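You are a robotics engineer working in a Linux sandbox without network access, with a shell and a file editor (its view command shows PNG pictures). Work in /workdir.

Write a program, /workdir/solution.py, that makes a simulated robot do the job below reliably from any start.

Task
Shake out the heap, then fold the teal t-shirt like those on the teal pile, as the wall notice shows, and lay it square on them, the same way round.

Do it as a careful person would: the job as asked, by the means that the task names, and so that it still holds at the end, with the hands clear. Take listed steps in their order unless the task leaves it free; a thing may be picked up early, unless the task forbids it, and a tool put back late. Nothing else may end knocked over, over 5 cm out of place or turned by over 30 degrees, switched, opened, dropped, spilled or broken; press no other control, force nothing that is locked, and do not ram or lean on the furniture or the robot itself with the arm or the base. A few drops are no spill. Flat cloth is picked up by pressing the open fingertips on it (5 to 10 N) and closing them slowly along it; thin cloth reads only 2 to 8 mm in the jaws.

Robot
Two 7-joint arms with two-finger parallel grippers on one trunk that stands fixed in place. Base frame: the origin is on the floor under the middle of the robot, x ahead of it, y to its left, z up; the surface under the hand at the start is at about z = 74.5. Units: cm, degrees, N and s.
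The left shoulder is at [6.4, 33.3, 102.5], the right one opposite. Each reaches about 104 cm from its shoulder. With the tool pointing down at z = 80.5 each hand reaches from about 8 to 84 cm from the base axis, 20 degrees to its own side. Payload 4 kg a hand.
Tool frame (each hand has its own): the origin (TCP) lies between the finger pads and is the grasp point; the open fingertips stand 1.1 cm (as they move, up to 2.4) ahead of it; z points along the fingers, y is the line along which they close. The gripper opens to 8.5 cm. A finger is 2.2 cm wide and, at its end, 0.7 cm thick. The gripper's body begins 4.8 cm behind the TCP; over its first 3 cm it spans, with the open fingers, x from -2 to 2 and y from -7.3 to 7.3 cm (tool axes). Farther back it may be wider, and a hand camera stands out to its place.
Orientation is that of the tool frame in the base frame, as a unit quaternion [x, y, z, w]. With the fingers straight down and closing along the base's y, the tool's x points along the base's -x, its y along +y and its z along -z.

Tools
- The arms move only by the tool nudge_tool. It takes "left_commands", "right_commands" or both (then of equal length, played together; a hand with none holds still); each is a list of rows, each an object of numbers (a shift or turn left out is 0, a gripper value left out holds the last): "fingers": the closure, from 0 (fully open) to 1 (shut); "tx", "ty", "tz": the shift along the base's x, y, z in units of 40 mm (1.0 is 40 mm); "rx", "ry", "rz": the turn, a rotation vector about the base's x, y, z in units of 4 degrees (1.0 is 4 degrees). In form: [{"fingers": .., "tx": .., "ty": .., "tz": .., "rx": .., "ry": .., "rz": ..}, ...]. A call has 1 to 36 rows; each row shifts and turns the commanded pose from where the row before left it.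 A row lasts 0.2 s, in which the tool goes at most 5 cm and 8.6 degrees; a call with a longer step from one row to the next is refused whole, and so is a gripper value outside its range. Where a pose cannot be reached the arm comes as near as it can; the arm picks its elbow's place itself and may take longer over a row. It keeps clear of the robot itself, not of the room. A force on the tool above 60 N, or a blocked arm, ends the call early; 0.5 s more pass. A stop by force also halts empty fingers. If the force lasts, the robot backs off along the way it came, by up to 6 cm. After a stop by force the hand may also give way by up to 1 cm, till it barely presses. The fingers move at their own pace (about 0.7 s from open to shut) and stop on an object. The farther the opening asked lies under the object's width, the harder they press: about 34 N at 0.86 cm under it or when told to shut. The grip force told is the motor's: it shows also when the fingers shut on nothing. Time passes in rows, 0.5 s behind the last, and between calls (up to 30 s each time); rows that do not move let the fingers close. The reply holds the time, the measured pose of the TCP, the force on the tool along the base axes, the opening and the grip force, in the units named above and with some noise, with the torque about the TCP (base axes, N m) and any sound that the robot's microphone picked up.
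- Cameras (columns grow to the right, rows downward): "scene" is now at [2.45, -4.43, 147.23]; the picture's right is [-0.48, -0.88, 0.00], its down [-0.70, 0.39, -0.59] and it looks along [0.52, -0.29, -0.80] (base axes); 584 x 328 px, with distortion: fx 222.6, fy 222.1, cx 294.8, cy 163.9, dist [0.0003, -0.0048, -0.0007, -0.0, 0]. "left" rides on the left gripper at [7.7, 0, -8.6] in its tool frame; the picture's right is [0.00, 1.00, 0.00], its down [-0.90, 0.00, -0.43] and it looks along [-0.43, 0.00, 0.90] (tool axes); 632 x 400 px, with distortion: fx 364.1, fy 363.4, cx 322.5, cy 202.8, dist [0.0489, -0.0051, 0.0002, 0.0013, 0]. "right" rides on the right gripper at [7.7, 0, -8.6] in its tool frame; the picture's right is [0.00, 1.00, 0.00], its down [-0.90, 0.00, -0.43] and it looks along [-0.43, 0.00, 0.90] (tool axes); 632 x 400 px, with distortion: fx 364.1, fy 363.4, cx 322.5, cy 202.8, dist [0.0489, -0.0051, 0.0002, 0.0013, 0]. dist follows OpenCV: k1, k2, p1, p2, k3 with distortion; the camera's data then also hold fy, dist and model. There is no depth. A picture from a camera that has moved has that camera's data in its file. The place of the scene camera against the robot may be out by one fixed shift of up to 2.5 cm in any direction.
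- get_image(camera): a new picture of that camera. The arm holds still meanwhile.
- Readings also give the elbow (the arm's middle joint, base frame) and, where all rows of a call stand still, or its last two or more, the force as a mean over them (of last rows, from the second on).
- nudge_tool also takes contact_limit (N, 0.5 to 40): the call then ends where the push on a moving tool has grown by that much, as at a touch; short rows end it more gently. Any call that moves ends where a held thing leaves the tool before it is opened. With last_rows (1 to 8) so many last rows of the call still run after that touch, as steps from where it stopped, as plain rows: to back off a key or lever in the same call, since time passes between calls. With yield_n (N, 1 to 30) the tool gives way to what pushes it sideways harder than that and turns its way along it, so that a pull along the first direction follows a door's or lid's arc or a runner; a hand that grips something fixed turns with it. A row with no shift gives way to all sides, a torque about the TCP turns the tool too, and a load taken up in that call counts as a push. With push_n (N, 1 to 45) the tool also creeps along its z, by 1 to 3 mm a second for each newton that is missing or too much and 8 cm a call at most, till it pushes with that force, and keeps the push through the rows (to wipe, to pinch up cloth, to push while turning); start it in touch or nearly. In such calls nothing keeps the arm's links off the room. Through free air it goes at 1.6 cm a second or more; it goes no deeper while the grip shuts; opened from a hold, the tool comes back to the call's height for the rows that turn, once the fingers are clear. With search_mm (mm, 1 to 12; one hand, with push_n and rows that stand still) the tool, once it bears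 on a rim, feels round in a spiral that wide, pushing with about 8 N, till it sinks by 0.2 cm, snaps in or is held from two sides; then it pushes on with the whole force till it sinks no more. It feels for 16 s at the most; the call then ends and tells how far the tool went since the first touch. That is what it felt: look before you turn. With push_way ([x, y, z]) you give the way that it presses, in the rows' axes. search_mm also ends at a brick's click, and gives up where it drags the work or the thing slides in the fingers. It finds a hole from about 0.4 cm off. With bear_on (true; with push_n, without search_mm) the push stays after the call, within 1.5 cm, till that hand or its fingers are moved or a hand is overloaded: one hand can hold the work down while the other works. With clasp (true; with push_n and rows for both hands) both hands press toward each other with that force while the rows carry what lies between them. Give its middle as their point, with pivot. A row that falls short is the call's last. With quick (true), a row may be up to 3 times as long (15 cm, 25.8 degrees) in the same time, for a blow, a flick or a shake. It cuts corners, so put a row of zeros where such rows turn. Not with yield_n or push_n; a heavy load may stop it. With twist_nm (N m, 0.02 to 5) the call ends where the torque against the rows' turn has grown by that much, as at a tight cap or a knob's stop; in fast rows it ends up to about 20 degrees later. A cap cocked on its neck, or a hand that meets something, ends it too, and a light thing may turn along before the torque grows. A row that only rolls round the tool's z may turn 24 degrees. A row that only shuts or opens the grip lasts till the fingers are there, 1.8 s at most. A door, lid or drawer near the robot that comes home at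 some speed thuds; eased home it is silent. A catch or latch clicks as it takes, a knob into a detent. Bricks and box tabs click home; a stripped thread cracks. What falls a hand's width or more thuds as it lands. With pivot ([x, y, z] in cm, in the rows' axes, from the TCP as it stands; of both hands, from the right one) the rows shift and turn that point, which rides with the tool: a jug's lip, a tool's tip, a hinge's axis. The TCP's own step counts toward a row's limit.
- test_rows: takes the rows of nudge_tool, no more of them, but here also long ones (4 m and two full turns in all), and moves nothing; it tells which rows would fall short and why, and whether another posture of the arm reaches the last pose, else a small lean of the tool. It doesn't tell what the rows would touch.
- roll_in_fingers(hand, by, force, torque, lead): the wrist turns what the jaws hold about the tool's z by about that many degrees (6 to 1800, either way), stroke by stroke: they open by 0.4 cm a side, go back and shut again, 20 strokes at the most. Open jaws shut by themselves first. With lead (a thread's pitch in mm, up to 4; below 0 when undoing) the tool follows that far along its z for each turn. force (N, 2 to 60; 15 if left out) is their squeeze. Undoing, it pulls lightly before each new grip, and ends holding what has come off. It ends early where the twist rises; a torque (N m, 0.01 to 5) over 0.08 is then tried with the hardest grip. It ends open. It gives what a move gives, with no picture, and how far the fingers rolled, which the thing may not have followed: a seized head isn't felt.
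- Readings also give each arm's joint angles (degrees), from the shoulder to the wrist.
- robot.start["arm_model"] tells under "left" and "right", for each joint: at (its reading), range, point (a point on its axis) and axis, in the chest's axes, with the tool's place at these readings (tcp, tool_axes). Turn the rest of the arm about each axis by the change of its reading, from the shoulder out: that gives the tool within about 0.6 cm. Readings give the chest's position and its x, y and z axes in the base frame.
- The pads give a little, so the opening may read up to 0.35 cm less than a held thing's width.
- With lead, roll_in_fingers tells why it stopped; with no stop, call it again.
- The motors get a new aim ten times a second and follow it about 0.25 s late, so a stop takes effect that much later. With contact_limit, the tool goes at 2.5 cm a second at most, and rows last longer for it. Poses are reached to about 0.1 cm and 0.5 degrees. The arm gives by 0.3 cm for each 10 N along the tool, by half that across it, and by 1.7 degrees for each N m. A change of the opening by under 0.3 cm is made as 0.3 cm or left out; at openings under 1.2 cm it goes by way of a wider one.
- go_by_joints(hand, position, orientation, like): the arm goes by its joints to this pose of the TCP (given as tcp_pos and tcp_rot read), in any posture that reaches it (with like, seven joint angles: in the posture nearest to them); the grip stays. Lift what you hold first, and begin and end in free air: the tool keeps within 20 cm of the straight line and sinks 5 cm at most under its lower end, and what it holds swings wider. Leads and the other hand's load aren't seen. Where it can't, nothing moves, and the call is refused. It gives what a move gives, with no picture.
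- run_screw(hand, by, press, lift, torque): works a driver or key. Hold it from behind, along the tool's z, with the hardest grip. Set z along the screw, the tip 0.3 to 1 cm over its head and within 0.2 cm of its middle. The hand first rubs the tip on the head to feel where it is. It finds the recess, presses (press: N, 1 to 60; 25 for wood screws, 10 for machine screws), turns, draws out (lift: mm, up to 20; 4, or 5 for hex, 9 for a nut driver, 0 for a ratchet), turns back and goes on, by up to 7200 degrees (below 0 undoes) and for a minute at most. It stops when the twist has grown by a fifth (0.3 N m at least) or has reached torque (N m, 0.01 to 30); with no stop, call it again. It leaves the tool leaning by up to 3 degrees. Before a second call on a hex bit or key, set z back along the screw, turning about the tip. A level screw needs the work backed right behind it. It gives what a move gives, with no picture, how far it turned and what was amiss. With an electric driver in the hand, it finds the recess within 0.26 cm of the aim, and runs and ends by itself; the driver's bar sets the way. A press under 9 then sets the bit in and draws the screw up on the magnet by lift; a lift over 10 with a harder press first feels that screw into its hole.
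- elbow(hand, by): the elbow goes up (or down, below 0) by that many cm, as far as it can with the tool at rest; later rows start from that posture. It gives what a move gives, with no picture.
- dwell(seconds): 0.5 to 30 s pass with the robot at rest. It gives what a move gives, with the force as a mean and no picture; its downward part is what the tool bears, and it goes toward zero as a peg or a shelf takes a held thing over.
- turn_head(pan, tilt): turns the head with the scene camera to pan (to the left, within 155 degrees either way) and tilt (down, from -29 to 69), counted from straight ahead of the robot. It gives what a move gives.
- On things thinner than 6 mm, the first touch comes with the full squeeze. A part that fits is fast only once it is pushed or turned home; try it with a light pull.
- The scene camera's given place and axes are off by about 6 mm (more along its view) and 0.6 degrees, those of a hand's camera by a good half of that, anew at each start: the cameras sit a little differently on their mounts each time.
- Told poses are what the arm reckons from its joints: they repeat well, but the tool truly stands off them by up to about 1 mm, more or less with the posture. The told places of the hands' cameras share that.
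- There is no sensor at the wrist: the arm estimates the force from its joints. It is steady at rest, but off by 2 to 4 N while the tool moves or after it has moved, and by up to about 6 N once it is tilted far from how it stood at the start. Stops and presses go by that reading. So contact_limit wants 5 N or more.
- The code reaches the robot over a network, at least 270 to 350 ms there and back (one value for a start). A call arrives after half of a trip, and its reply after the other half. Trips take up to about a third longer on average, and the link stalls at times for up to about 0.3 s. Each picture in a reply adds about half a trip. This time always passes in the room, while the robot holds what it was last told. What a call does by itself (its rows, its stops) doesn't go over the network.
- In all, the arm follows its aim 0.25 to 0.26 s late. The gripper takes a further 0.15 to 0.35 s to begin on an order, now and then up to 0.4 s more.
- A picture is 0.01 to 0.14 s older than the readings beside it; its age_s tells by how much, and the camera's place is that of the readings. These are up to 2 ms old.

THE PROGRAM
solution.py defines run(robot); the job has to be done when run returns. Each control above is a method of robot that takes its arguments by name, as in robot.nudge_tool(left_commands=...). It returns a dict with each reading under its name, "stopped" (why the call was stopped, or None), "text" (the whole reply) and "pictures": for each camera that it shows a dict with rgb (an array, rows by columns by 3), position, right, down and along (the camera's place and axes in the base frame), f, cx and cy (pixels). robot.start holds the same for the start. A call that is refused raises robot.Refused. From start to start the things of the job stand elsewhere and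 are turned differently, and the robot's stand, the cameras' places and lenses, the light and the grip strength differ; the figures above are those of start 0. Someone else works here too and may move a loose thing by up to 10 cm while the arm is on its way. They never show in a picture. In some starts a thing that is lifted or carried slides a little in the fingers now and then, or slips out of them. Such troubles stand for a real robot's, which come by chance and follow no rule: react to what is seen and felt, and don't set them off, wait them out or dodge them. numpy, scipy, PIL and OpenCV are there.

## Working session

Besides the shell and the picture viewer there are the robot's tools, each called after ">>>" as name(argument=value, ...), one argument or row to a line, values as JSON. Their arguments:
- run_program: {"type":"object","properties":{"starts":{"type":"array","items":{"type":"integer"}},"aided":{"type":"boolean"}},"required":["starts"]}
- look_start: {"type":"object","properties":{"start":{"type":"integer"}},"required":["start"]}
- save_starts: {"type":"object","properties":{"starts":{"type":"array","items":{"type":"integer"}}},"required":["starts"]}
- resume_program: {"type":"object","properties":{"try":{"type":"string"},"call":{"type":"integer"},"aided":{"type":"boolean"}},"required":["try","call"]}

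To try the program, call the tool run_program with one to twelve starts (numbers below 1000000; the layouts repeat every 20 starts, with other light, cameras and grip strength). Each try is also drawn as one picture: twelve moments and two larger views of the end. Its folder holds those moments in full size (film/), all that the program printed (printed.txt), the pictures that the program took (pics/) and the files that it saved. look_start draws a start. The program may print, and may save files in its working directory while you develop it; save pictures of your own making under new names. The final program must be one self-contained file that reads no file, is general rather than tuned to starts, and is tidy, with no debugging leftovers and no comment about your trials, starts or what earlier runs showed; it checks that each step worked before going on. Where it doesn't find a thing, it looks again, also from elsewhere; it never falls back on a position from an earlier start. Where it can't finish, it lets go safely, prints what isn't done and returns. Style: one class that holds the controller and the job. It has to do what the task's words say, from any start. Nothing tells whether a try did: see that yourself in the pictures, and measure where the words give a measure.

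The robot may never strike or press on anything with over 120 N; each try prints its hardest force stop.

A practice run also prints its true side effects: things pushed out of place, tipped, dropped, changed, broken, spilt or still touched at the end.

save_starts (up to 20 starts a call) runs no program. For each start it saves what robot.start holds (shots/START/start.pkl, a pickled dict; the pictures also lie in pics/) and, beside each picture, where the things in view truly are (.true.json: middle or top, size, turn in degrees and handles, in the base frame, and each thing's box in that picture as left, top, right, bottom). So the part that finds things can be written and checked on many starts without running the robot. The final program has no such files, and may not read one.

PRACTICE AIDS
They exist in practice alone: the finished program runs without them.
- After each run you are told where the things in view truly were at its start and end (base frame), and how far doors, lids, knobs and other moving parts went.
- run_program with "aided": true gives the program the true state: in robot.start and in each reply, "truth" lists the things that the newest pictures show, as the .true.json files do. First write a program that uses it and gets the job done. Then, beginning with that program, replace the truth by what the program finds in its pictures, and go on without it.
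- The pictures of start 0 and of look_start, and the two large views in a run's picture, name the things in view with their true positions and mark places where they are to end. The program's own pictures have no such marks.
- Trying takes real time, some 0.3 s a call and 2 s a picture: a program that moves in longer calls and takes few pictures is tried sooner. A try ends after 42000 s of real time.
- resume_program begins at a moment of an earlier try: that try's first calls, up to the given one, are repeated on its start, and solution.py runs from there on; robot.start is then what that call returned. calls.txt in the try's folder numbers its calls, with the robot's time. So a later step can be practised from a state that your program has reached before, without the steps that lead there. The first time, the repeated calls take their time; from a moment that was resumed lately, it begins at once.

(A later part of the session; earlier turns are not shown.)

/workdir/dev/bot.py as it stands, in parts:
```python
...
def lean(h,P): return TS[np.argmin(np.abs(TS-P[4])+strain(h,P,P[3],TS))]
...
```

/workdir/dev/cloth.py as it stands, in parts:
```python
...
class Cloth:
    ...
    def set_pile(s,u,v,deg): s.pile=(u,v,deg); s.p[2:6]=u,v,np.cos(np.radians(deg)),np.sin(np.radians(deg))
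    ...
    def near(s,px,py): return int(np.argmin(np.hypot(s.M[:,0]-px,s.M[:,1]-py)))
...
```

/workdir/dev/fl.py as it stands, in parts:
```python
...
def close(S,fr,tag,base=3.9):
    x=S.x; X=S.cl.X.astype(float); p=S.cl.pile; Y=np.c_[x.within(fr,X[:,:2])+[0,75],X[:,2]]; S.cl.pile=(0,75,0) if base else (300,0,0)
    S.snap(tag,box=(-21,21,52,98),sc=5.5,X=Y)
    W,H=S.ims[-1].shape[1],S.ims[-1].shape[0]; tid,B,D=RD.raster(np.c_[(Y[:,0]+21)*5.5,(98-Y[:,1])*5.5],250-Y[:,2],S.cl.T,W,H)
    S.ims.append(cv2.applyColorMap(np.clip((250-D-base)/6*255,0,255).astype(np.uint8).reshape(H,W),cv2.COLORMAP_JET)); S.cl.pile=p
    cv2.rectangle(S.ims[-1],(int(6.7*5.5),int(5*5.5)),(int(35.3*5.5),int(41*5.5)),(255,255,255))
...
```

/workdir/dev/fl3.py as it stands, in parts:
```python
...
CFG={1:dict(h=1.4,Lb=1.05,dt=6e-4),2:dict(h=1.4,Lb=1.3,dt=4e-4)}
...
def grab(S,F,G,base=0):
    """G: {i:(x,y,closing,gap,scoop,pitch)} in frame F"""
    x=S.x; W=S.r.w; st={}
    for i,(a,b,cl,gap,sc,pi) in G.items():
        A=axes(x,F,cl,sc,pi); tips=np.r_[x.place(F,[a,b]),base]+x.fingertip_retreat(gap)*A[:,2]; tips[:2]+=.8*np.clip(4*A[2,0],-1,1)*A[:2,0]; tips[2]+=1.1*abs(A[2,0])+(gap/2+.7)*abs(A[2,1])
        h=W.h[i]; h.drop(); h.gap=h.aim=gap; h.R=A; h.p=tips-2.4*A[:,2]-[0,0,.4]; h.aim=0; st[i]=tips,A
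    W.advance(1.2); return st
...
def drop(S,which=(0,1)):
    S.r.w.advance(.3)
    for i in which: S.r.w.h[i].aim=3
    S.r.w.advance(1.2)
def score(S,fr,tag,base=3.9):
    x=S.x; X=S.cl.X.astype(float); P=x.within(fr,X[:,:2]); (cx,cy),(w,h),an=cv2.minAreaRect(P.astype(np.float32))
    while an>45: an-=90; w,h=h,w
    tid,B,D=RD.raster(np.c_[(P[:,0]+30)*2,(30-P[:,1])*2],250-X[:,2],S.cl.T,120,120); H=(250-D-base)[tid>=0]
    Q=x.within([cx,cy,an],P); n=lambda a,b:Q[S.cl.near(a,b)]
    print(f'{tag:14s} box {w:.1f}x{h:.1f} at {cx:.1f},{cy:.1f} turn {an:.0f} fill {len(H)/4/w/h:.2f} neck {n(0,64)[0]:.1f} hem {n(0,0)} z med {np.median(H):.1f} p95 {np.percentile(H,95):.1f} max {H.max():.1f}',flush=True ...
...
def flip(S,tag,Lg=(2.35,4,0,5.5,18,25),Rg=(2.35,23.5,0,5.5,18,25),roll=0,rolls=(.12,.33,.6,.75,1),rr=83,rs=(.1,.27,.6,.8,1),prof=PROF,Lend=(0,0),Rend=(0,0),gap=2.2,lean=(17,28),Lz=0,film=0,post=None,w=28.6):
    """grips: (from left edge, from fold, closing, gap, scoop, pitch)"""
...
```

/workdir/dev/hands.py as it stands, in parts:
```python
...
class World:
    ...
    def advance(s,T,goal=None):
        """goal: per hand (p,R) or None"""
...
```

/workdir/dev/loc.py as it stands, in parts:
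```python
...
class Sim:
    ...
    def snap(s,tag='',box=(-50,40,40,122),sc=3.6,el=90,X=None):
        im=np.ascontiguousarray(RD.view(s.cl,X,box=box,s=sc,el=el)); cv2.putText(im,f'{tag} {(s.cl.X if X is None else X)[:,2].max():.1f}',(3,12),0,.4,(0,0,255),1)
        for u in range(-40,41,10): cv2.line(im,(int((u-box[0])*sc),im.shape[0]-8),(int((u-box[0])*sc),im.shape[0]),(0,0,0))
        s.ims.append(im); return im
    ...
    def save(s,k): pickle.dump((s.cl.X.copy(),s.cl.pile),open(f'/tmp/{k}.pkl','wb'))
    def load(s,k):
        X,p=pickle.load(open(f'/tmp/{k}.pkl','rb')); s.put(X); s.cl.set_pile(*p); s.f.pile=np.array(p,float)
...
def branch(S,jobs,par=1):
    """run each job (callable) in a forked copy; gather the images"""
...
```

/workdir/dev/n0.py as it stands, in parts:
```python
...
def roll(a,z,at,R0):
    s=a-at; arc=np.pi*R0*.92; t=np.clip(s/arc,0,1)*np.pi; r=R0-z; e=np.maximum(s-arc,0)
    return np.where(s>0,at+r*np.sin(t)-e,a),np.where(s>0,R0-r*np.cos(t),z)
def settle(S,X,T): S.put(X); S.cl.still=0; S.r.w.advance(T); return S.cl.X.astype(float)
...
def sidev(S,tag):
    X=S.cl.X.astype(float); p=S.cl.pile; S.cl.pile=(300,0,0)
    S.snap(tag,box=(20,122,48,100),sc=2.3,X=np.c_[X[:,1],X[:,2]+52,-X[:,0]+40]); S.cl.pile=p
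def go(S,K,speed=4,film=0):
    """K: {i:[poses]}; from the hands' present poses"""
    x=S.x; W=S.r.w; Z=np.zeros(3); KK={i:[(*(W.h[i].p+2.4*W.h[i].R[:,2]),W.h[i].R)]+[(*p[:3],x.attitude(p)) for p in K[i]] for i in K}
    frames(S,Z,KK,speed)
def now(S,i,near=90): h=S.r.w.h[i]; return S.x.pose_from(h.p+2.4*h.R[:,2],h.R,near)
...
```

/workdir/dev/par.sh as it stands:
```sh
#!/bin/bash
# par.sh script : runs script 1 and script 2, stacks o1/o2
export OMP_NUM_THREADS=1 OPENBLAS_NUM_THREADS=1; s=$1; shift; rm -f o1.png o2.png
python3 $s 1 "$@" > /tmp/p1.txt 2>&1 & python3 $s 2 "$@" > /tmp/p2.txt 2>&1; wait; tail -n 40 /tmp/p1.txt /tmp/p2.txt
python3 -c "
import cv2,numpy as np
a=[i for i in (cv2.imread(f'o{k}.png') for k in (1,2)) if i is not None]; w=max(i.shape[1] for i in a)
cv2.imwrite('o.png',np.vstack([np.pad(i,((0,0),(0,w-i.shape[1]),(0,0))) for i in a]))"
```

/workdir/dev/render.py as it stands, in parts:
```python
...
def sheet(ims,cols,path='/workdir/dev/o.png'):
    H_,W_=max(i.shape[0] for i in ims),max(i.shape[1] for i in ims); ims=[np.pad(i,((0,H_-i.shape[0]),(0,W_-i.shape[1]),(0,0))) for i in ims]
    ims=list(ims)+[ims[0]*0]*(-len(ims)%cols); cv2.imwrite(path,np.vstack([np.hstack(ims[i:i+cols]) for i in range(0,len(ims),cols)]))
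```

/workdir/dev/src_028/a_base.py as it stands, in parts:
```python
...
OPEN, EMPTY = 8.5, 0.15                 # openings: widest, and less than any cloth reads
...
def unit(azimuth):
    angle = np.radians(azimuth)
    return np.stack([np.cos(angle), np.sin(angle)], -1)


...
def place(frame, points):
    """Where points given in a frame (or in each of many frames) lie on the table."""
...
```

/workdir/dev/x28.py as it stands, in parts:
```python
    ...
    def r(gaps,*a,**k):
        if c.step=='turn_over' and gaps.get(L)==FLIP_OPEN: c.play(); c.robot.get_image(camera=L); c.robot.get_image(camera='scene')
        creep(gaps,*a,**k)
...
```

View /workdir/dev/o.png

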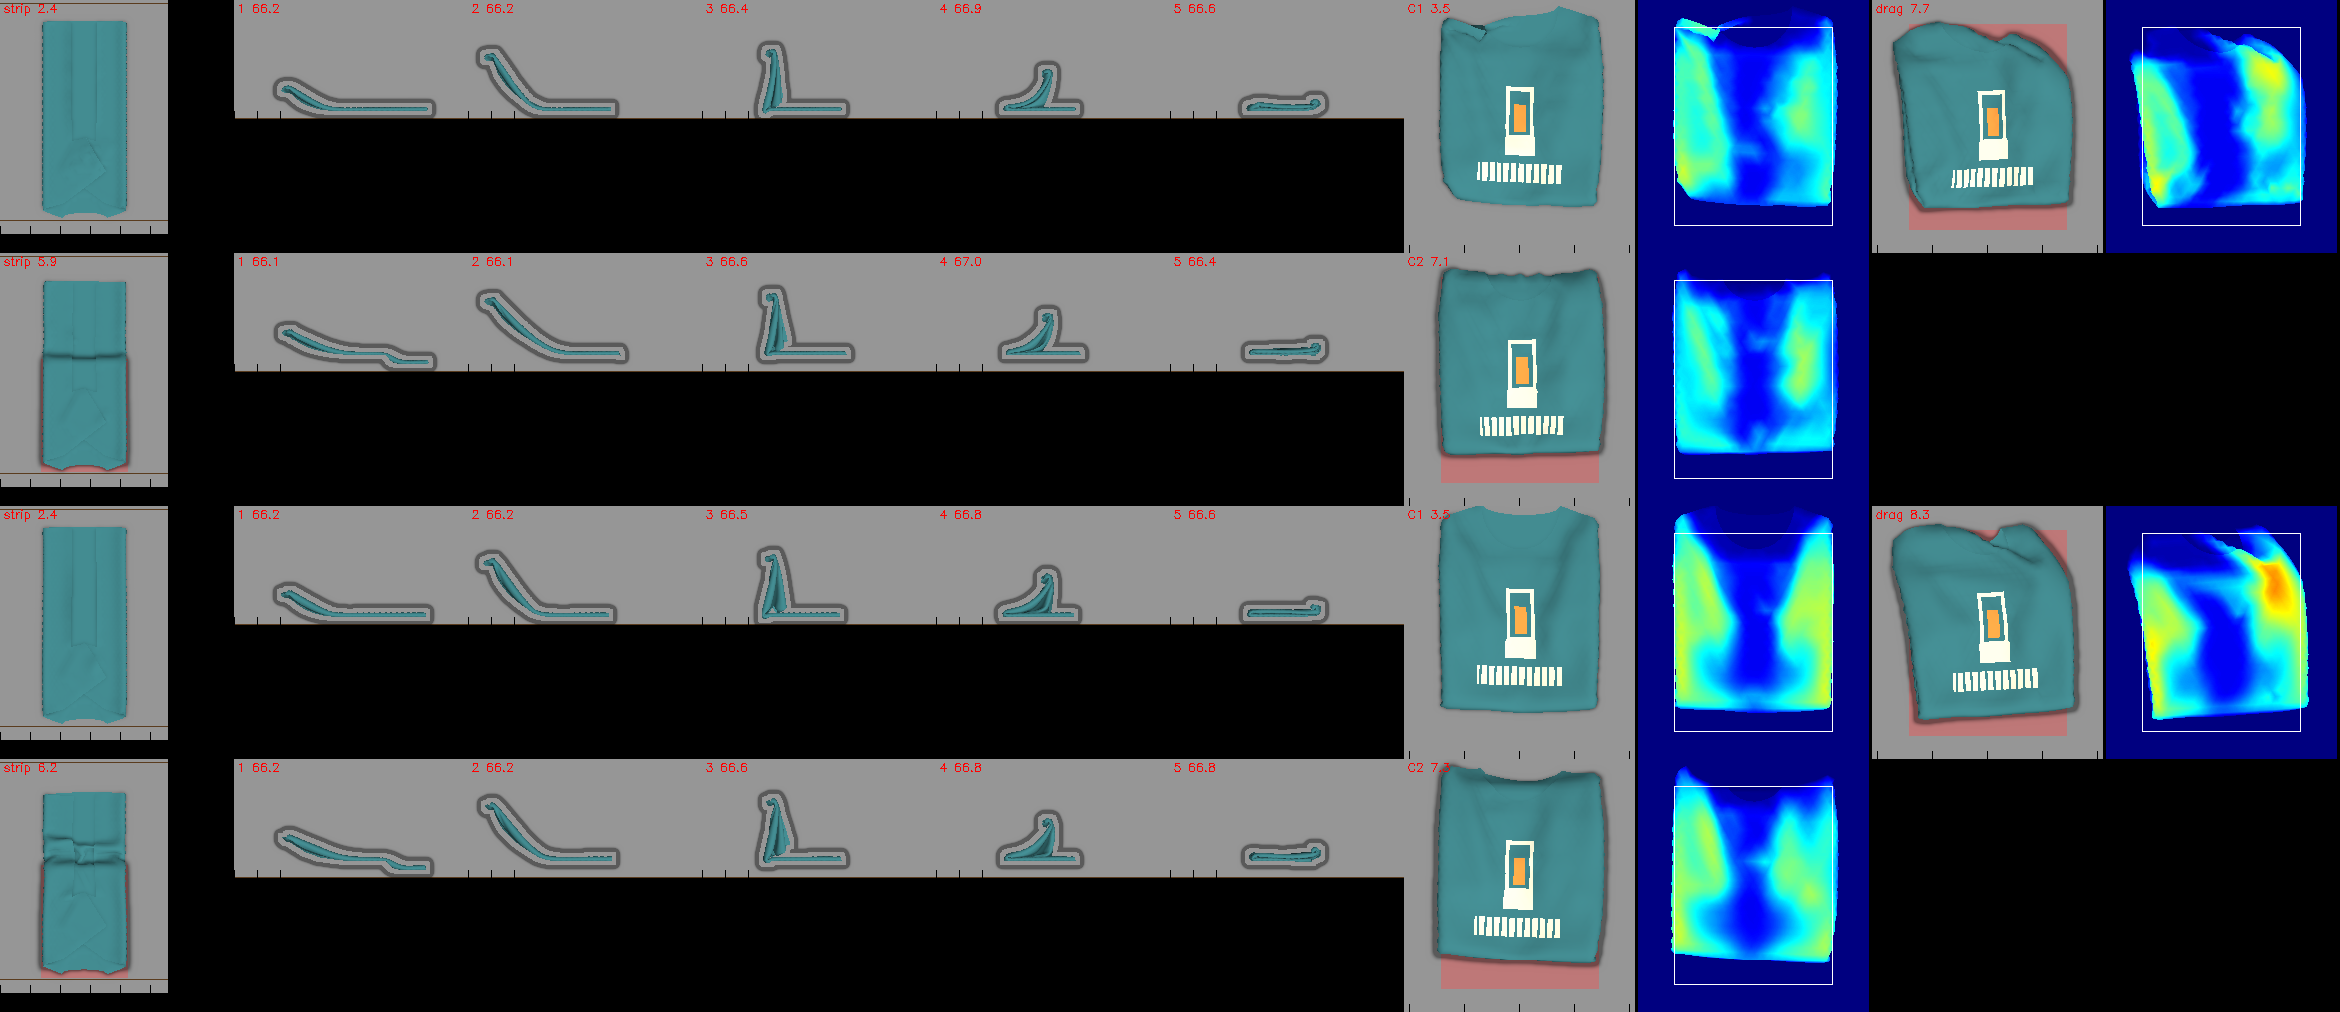

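```bash
cd /workdir/dev
cat > n1.py <<'E'
"""variant T: turn over by the open end"""
from n0 import *
def pack(k,yf=33.6,skew=0,fr=(0,70,0)):
    S=Sim(mu_t=.6,mu_c=.8,th=th,**CFG[k]); S.cl.set_pile(300,0,0); x=S.x; M=S.cl.M
    X=pickle.load(open(f'/tmp/ss{k}.pkl','rb'))[0].astype(float); y0=X[:,1]-52; y,z=roll(-y0,X[:,2],-yf,X[:,2].max()+1.3); y=-y
    X=settle(S,np.c_[X[:,0]+skew*np.clip((29-y0)/29,0,1),y+30,z],1.2); m=M[:,1]>35; P=X[:,:2]-[(X[m,0].max()+X[m,0].min())/2,(X[:,1].max()+X[:,1].min())/2]
    X=settle(S,np.c_[x.place(np.array(fr,float),P),X[:,2]],.3); print('pack',np.ptp(X[:,:2],axis=0),'hem short of collar',(X[:,1].max()-X[S.cl.near(0,0),1]).round(1),flush=True); return S
def turn(S,tag,inx=2.2,out=.6,gap=7.5,scoop=15,ang=0,end=3,lean=(20,-20),extra=0,film=0,spread=.3,td=0):
    """in the study the pile lies in line, on the robot's side; the hands do not swing round"""
    x=S.x; X=S.cl.X.astype(float); M=S.cl.M; G={}; Z=np.zeros(3); m=M[:,1]>55; v0=X[:,1].min(); Ln=np.ptp(X[:,1])
    for i,s in enumerate((-1,1)):
        u=s*((s*X[m,0]).max()-inx); e=X[np.abs(X[:,0]-u)<.8,1].max(); d=-90-s*ang; at=np.array([u,e])+(gap/2-out)*x.unit(d); G[i]=(*at,d,gap,scoop,0)
    grab(S,Z,G); P=[now(S,i,180) for i in (0,1)]; W=S.r.w; print('   held',[(len(h.ids),int((M[h.ids,1]<20).sum())) for h in W.h])
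    def to(v,z,f=None): go(S,{i:[np.r_[G[i][0]+spread*(2*i-1),v,z,0,P[i][4]*.5 if f is None else -lean[i]*f,P[i][5]]] for i in (0,1)})
    to(G[0][1],3); to(v0+21,20); to(v0+4,34); to(v0+4,41); W.advance(.6)
    if film: sidev(S,'hang'); S.snap('front',box=(-21,21,48,100),sc=3,X=np.c_[S.cl.X[:,0],S.cl.X[:,2]+52,S.cl.X[:,1]])
    # shift the whole scene so that the pile's far edge lies under the fold
    hl=41-S.cl.X[:,2].min(); S.cl.x[1,:S.cl.n]+=45; S.cl.xp[1,:S.cl.n]+=45; S.cl.stamp+=5
    for h in W.h: h.p=h.p+[0,45,0]
    vt=v0+49; pile=np.array([0,vt-16.5+td,180.]); S.cl.set_pile(*pile); ve=pile[1]-18.6+4+(37.2-Ln)/2-extra
    to(vt,3.9+hl+.5); to(vt-1.5,3.9+hl-3)
    if film: sidev(S,'touch')
    to(vt+(ve-vt)*.55,3.9+hl*.5,.5)
    if film: sidev(S,'half')
    to(ve+2,3.9+end+3,1); to(ve,3.9+end,1)
    if film: sidev(S,'end')
    drop(S); score(S,pile,tag)
if __name__=='__main__':
    k=int(sys.argv[1]); S=pack(k,34.6); S.save(f'tt{k}'); close(S,np.array([0,70,0.]),'pack',0); ims=S.ims
    RD.sheet(ims+branch(S,[lambda:turn(S,'g7.5',film=1),lambda:turn(S,'g6',gap=6),lambda:turn(S,'diag',ang=35,inx=.8,gap=7)]),7,f'o{k}.png')
E
time timeout 560 ./par.sh n1.py
```

```text
==> /tmp/p1.txt <==
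pack [28.8 35.7] hem short of collar 6.1
   held [(56, 27), (54, 27)]
g7.5           box 33.2x31.4 at 0.3,4.0 turn 1 fill 0.92 neck -0.3 hem [ 0.1 15.2] z med 1.6 p95 3.0 max 3.7
   held [(48, 17), (49, 16)]
g6             box 32.3x30.5 at 0.1,4.6 turn 2 fill 0.93 neck -0.2 hem [ 0.2 14.6] z med 1.8 p95 3.0 max 4.0
   held [(43, 20), (45, 22)]
diag           box 31.8x31.7 at 0.1,3.7 turn 2 fill 0.94 neck -0.2 hem [ 0.2 15.5] z med 1.7 p95 3.2 max 3.8

==> /tmp/p2.txt <==
pack [28.7 36.2] hem short of collar 7.1
   held [(54, 19), (50, 19)]
g7.5           box 31.9x30.9 at 0.3,4.9 turn 1 fill 0.93 neck -0.8 hem [-0.2 14.5] z med 2.1 p95 3.7 max 4.4
   held [(36, 7), (39, 8)]
g6             box 32.8x31.5 at -0.2,5.2 turn 5 fill 0.90 neck 1.1 hem [ 0.4 14.1] z med 1.9 p95 3.3 max 3.7
   held [(38, 14), (35, 11)]
diag           box 32.1x31.3 at 0.4,4.4 turn 2 fill 0.94 neck 0.8 hem [-0.1 15. ] z med 2.1 p95 3.5 max 4.1
real	3m19.932s
user	5m53.511s
sys	0m0.919s
```

View /workdir/dev/o.png

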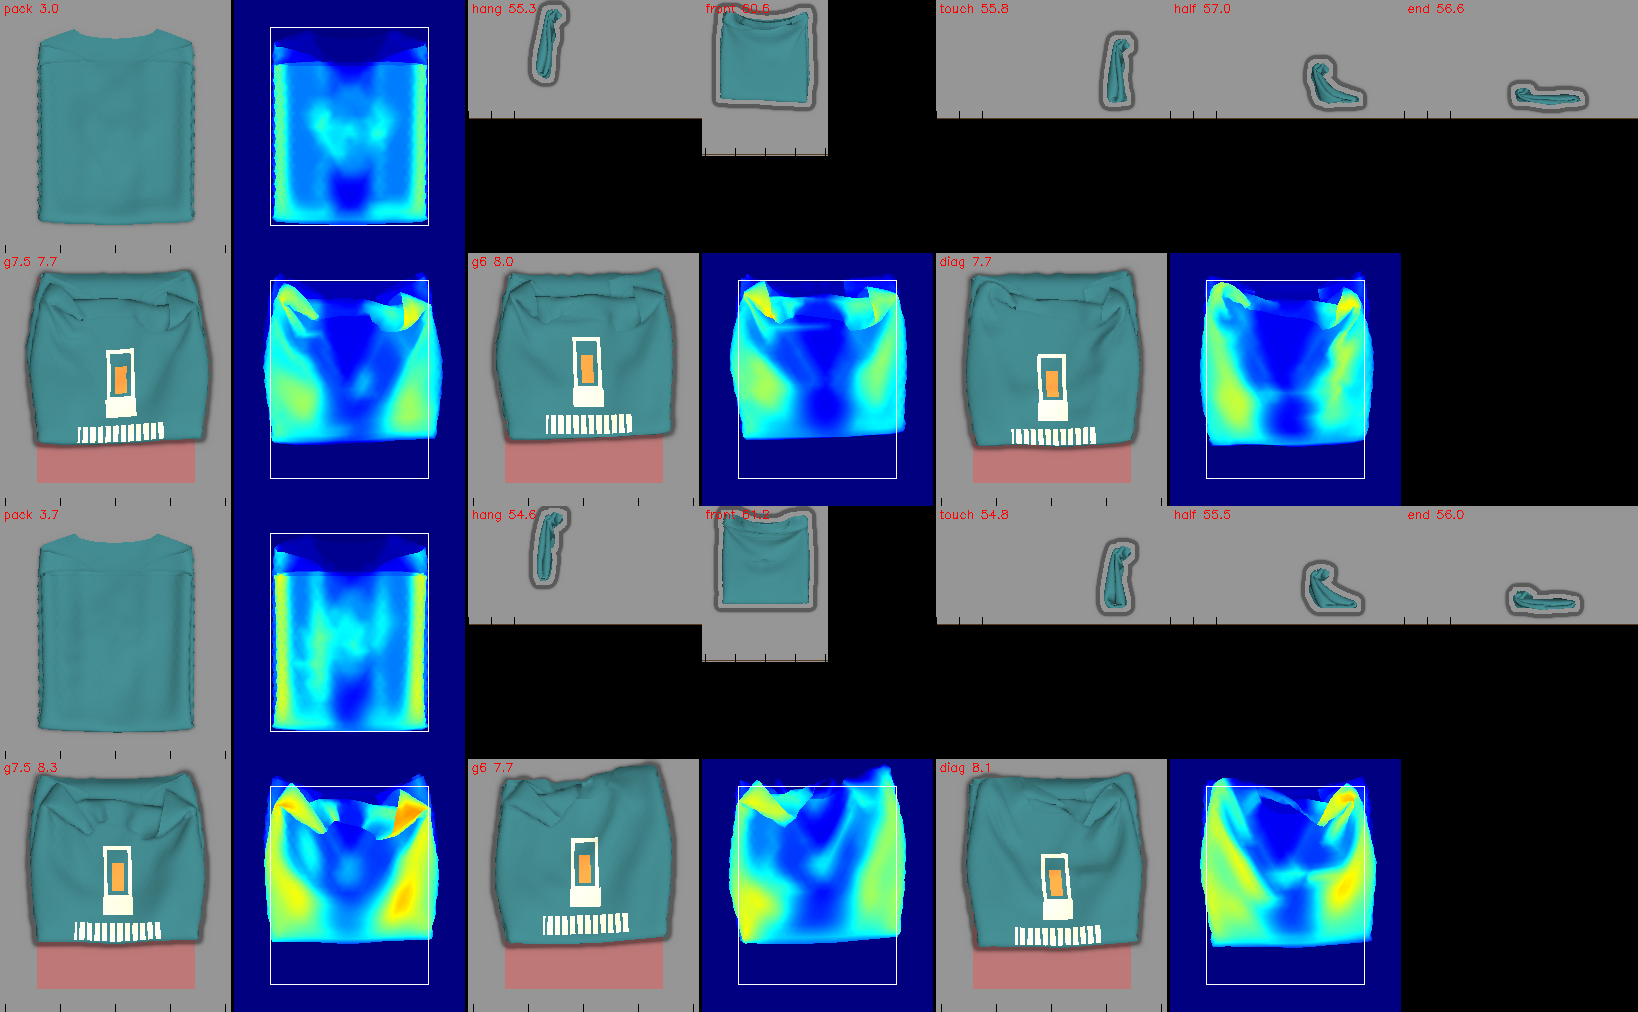

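```bash
cd /workdir; wc -l dev/src/*.py; nproc
```

```text
  338 dev/src/a_base.py
  150 dev/src/b_ctl.py
   51 dev/src/c_grip.py
   73 dev/src/d1_open.py
   93 dev/src/d2_fold.py
   49 dev/src/e_pile.py
   77 dev/src/f_stack.py
   76 dev/src/g_job.py
    4 dev/src/z_run.py
  911 total
2
```

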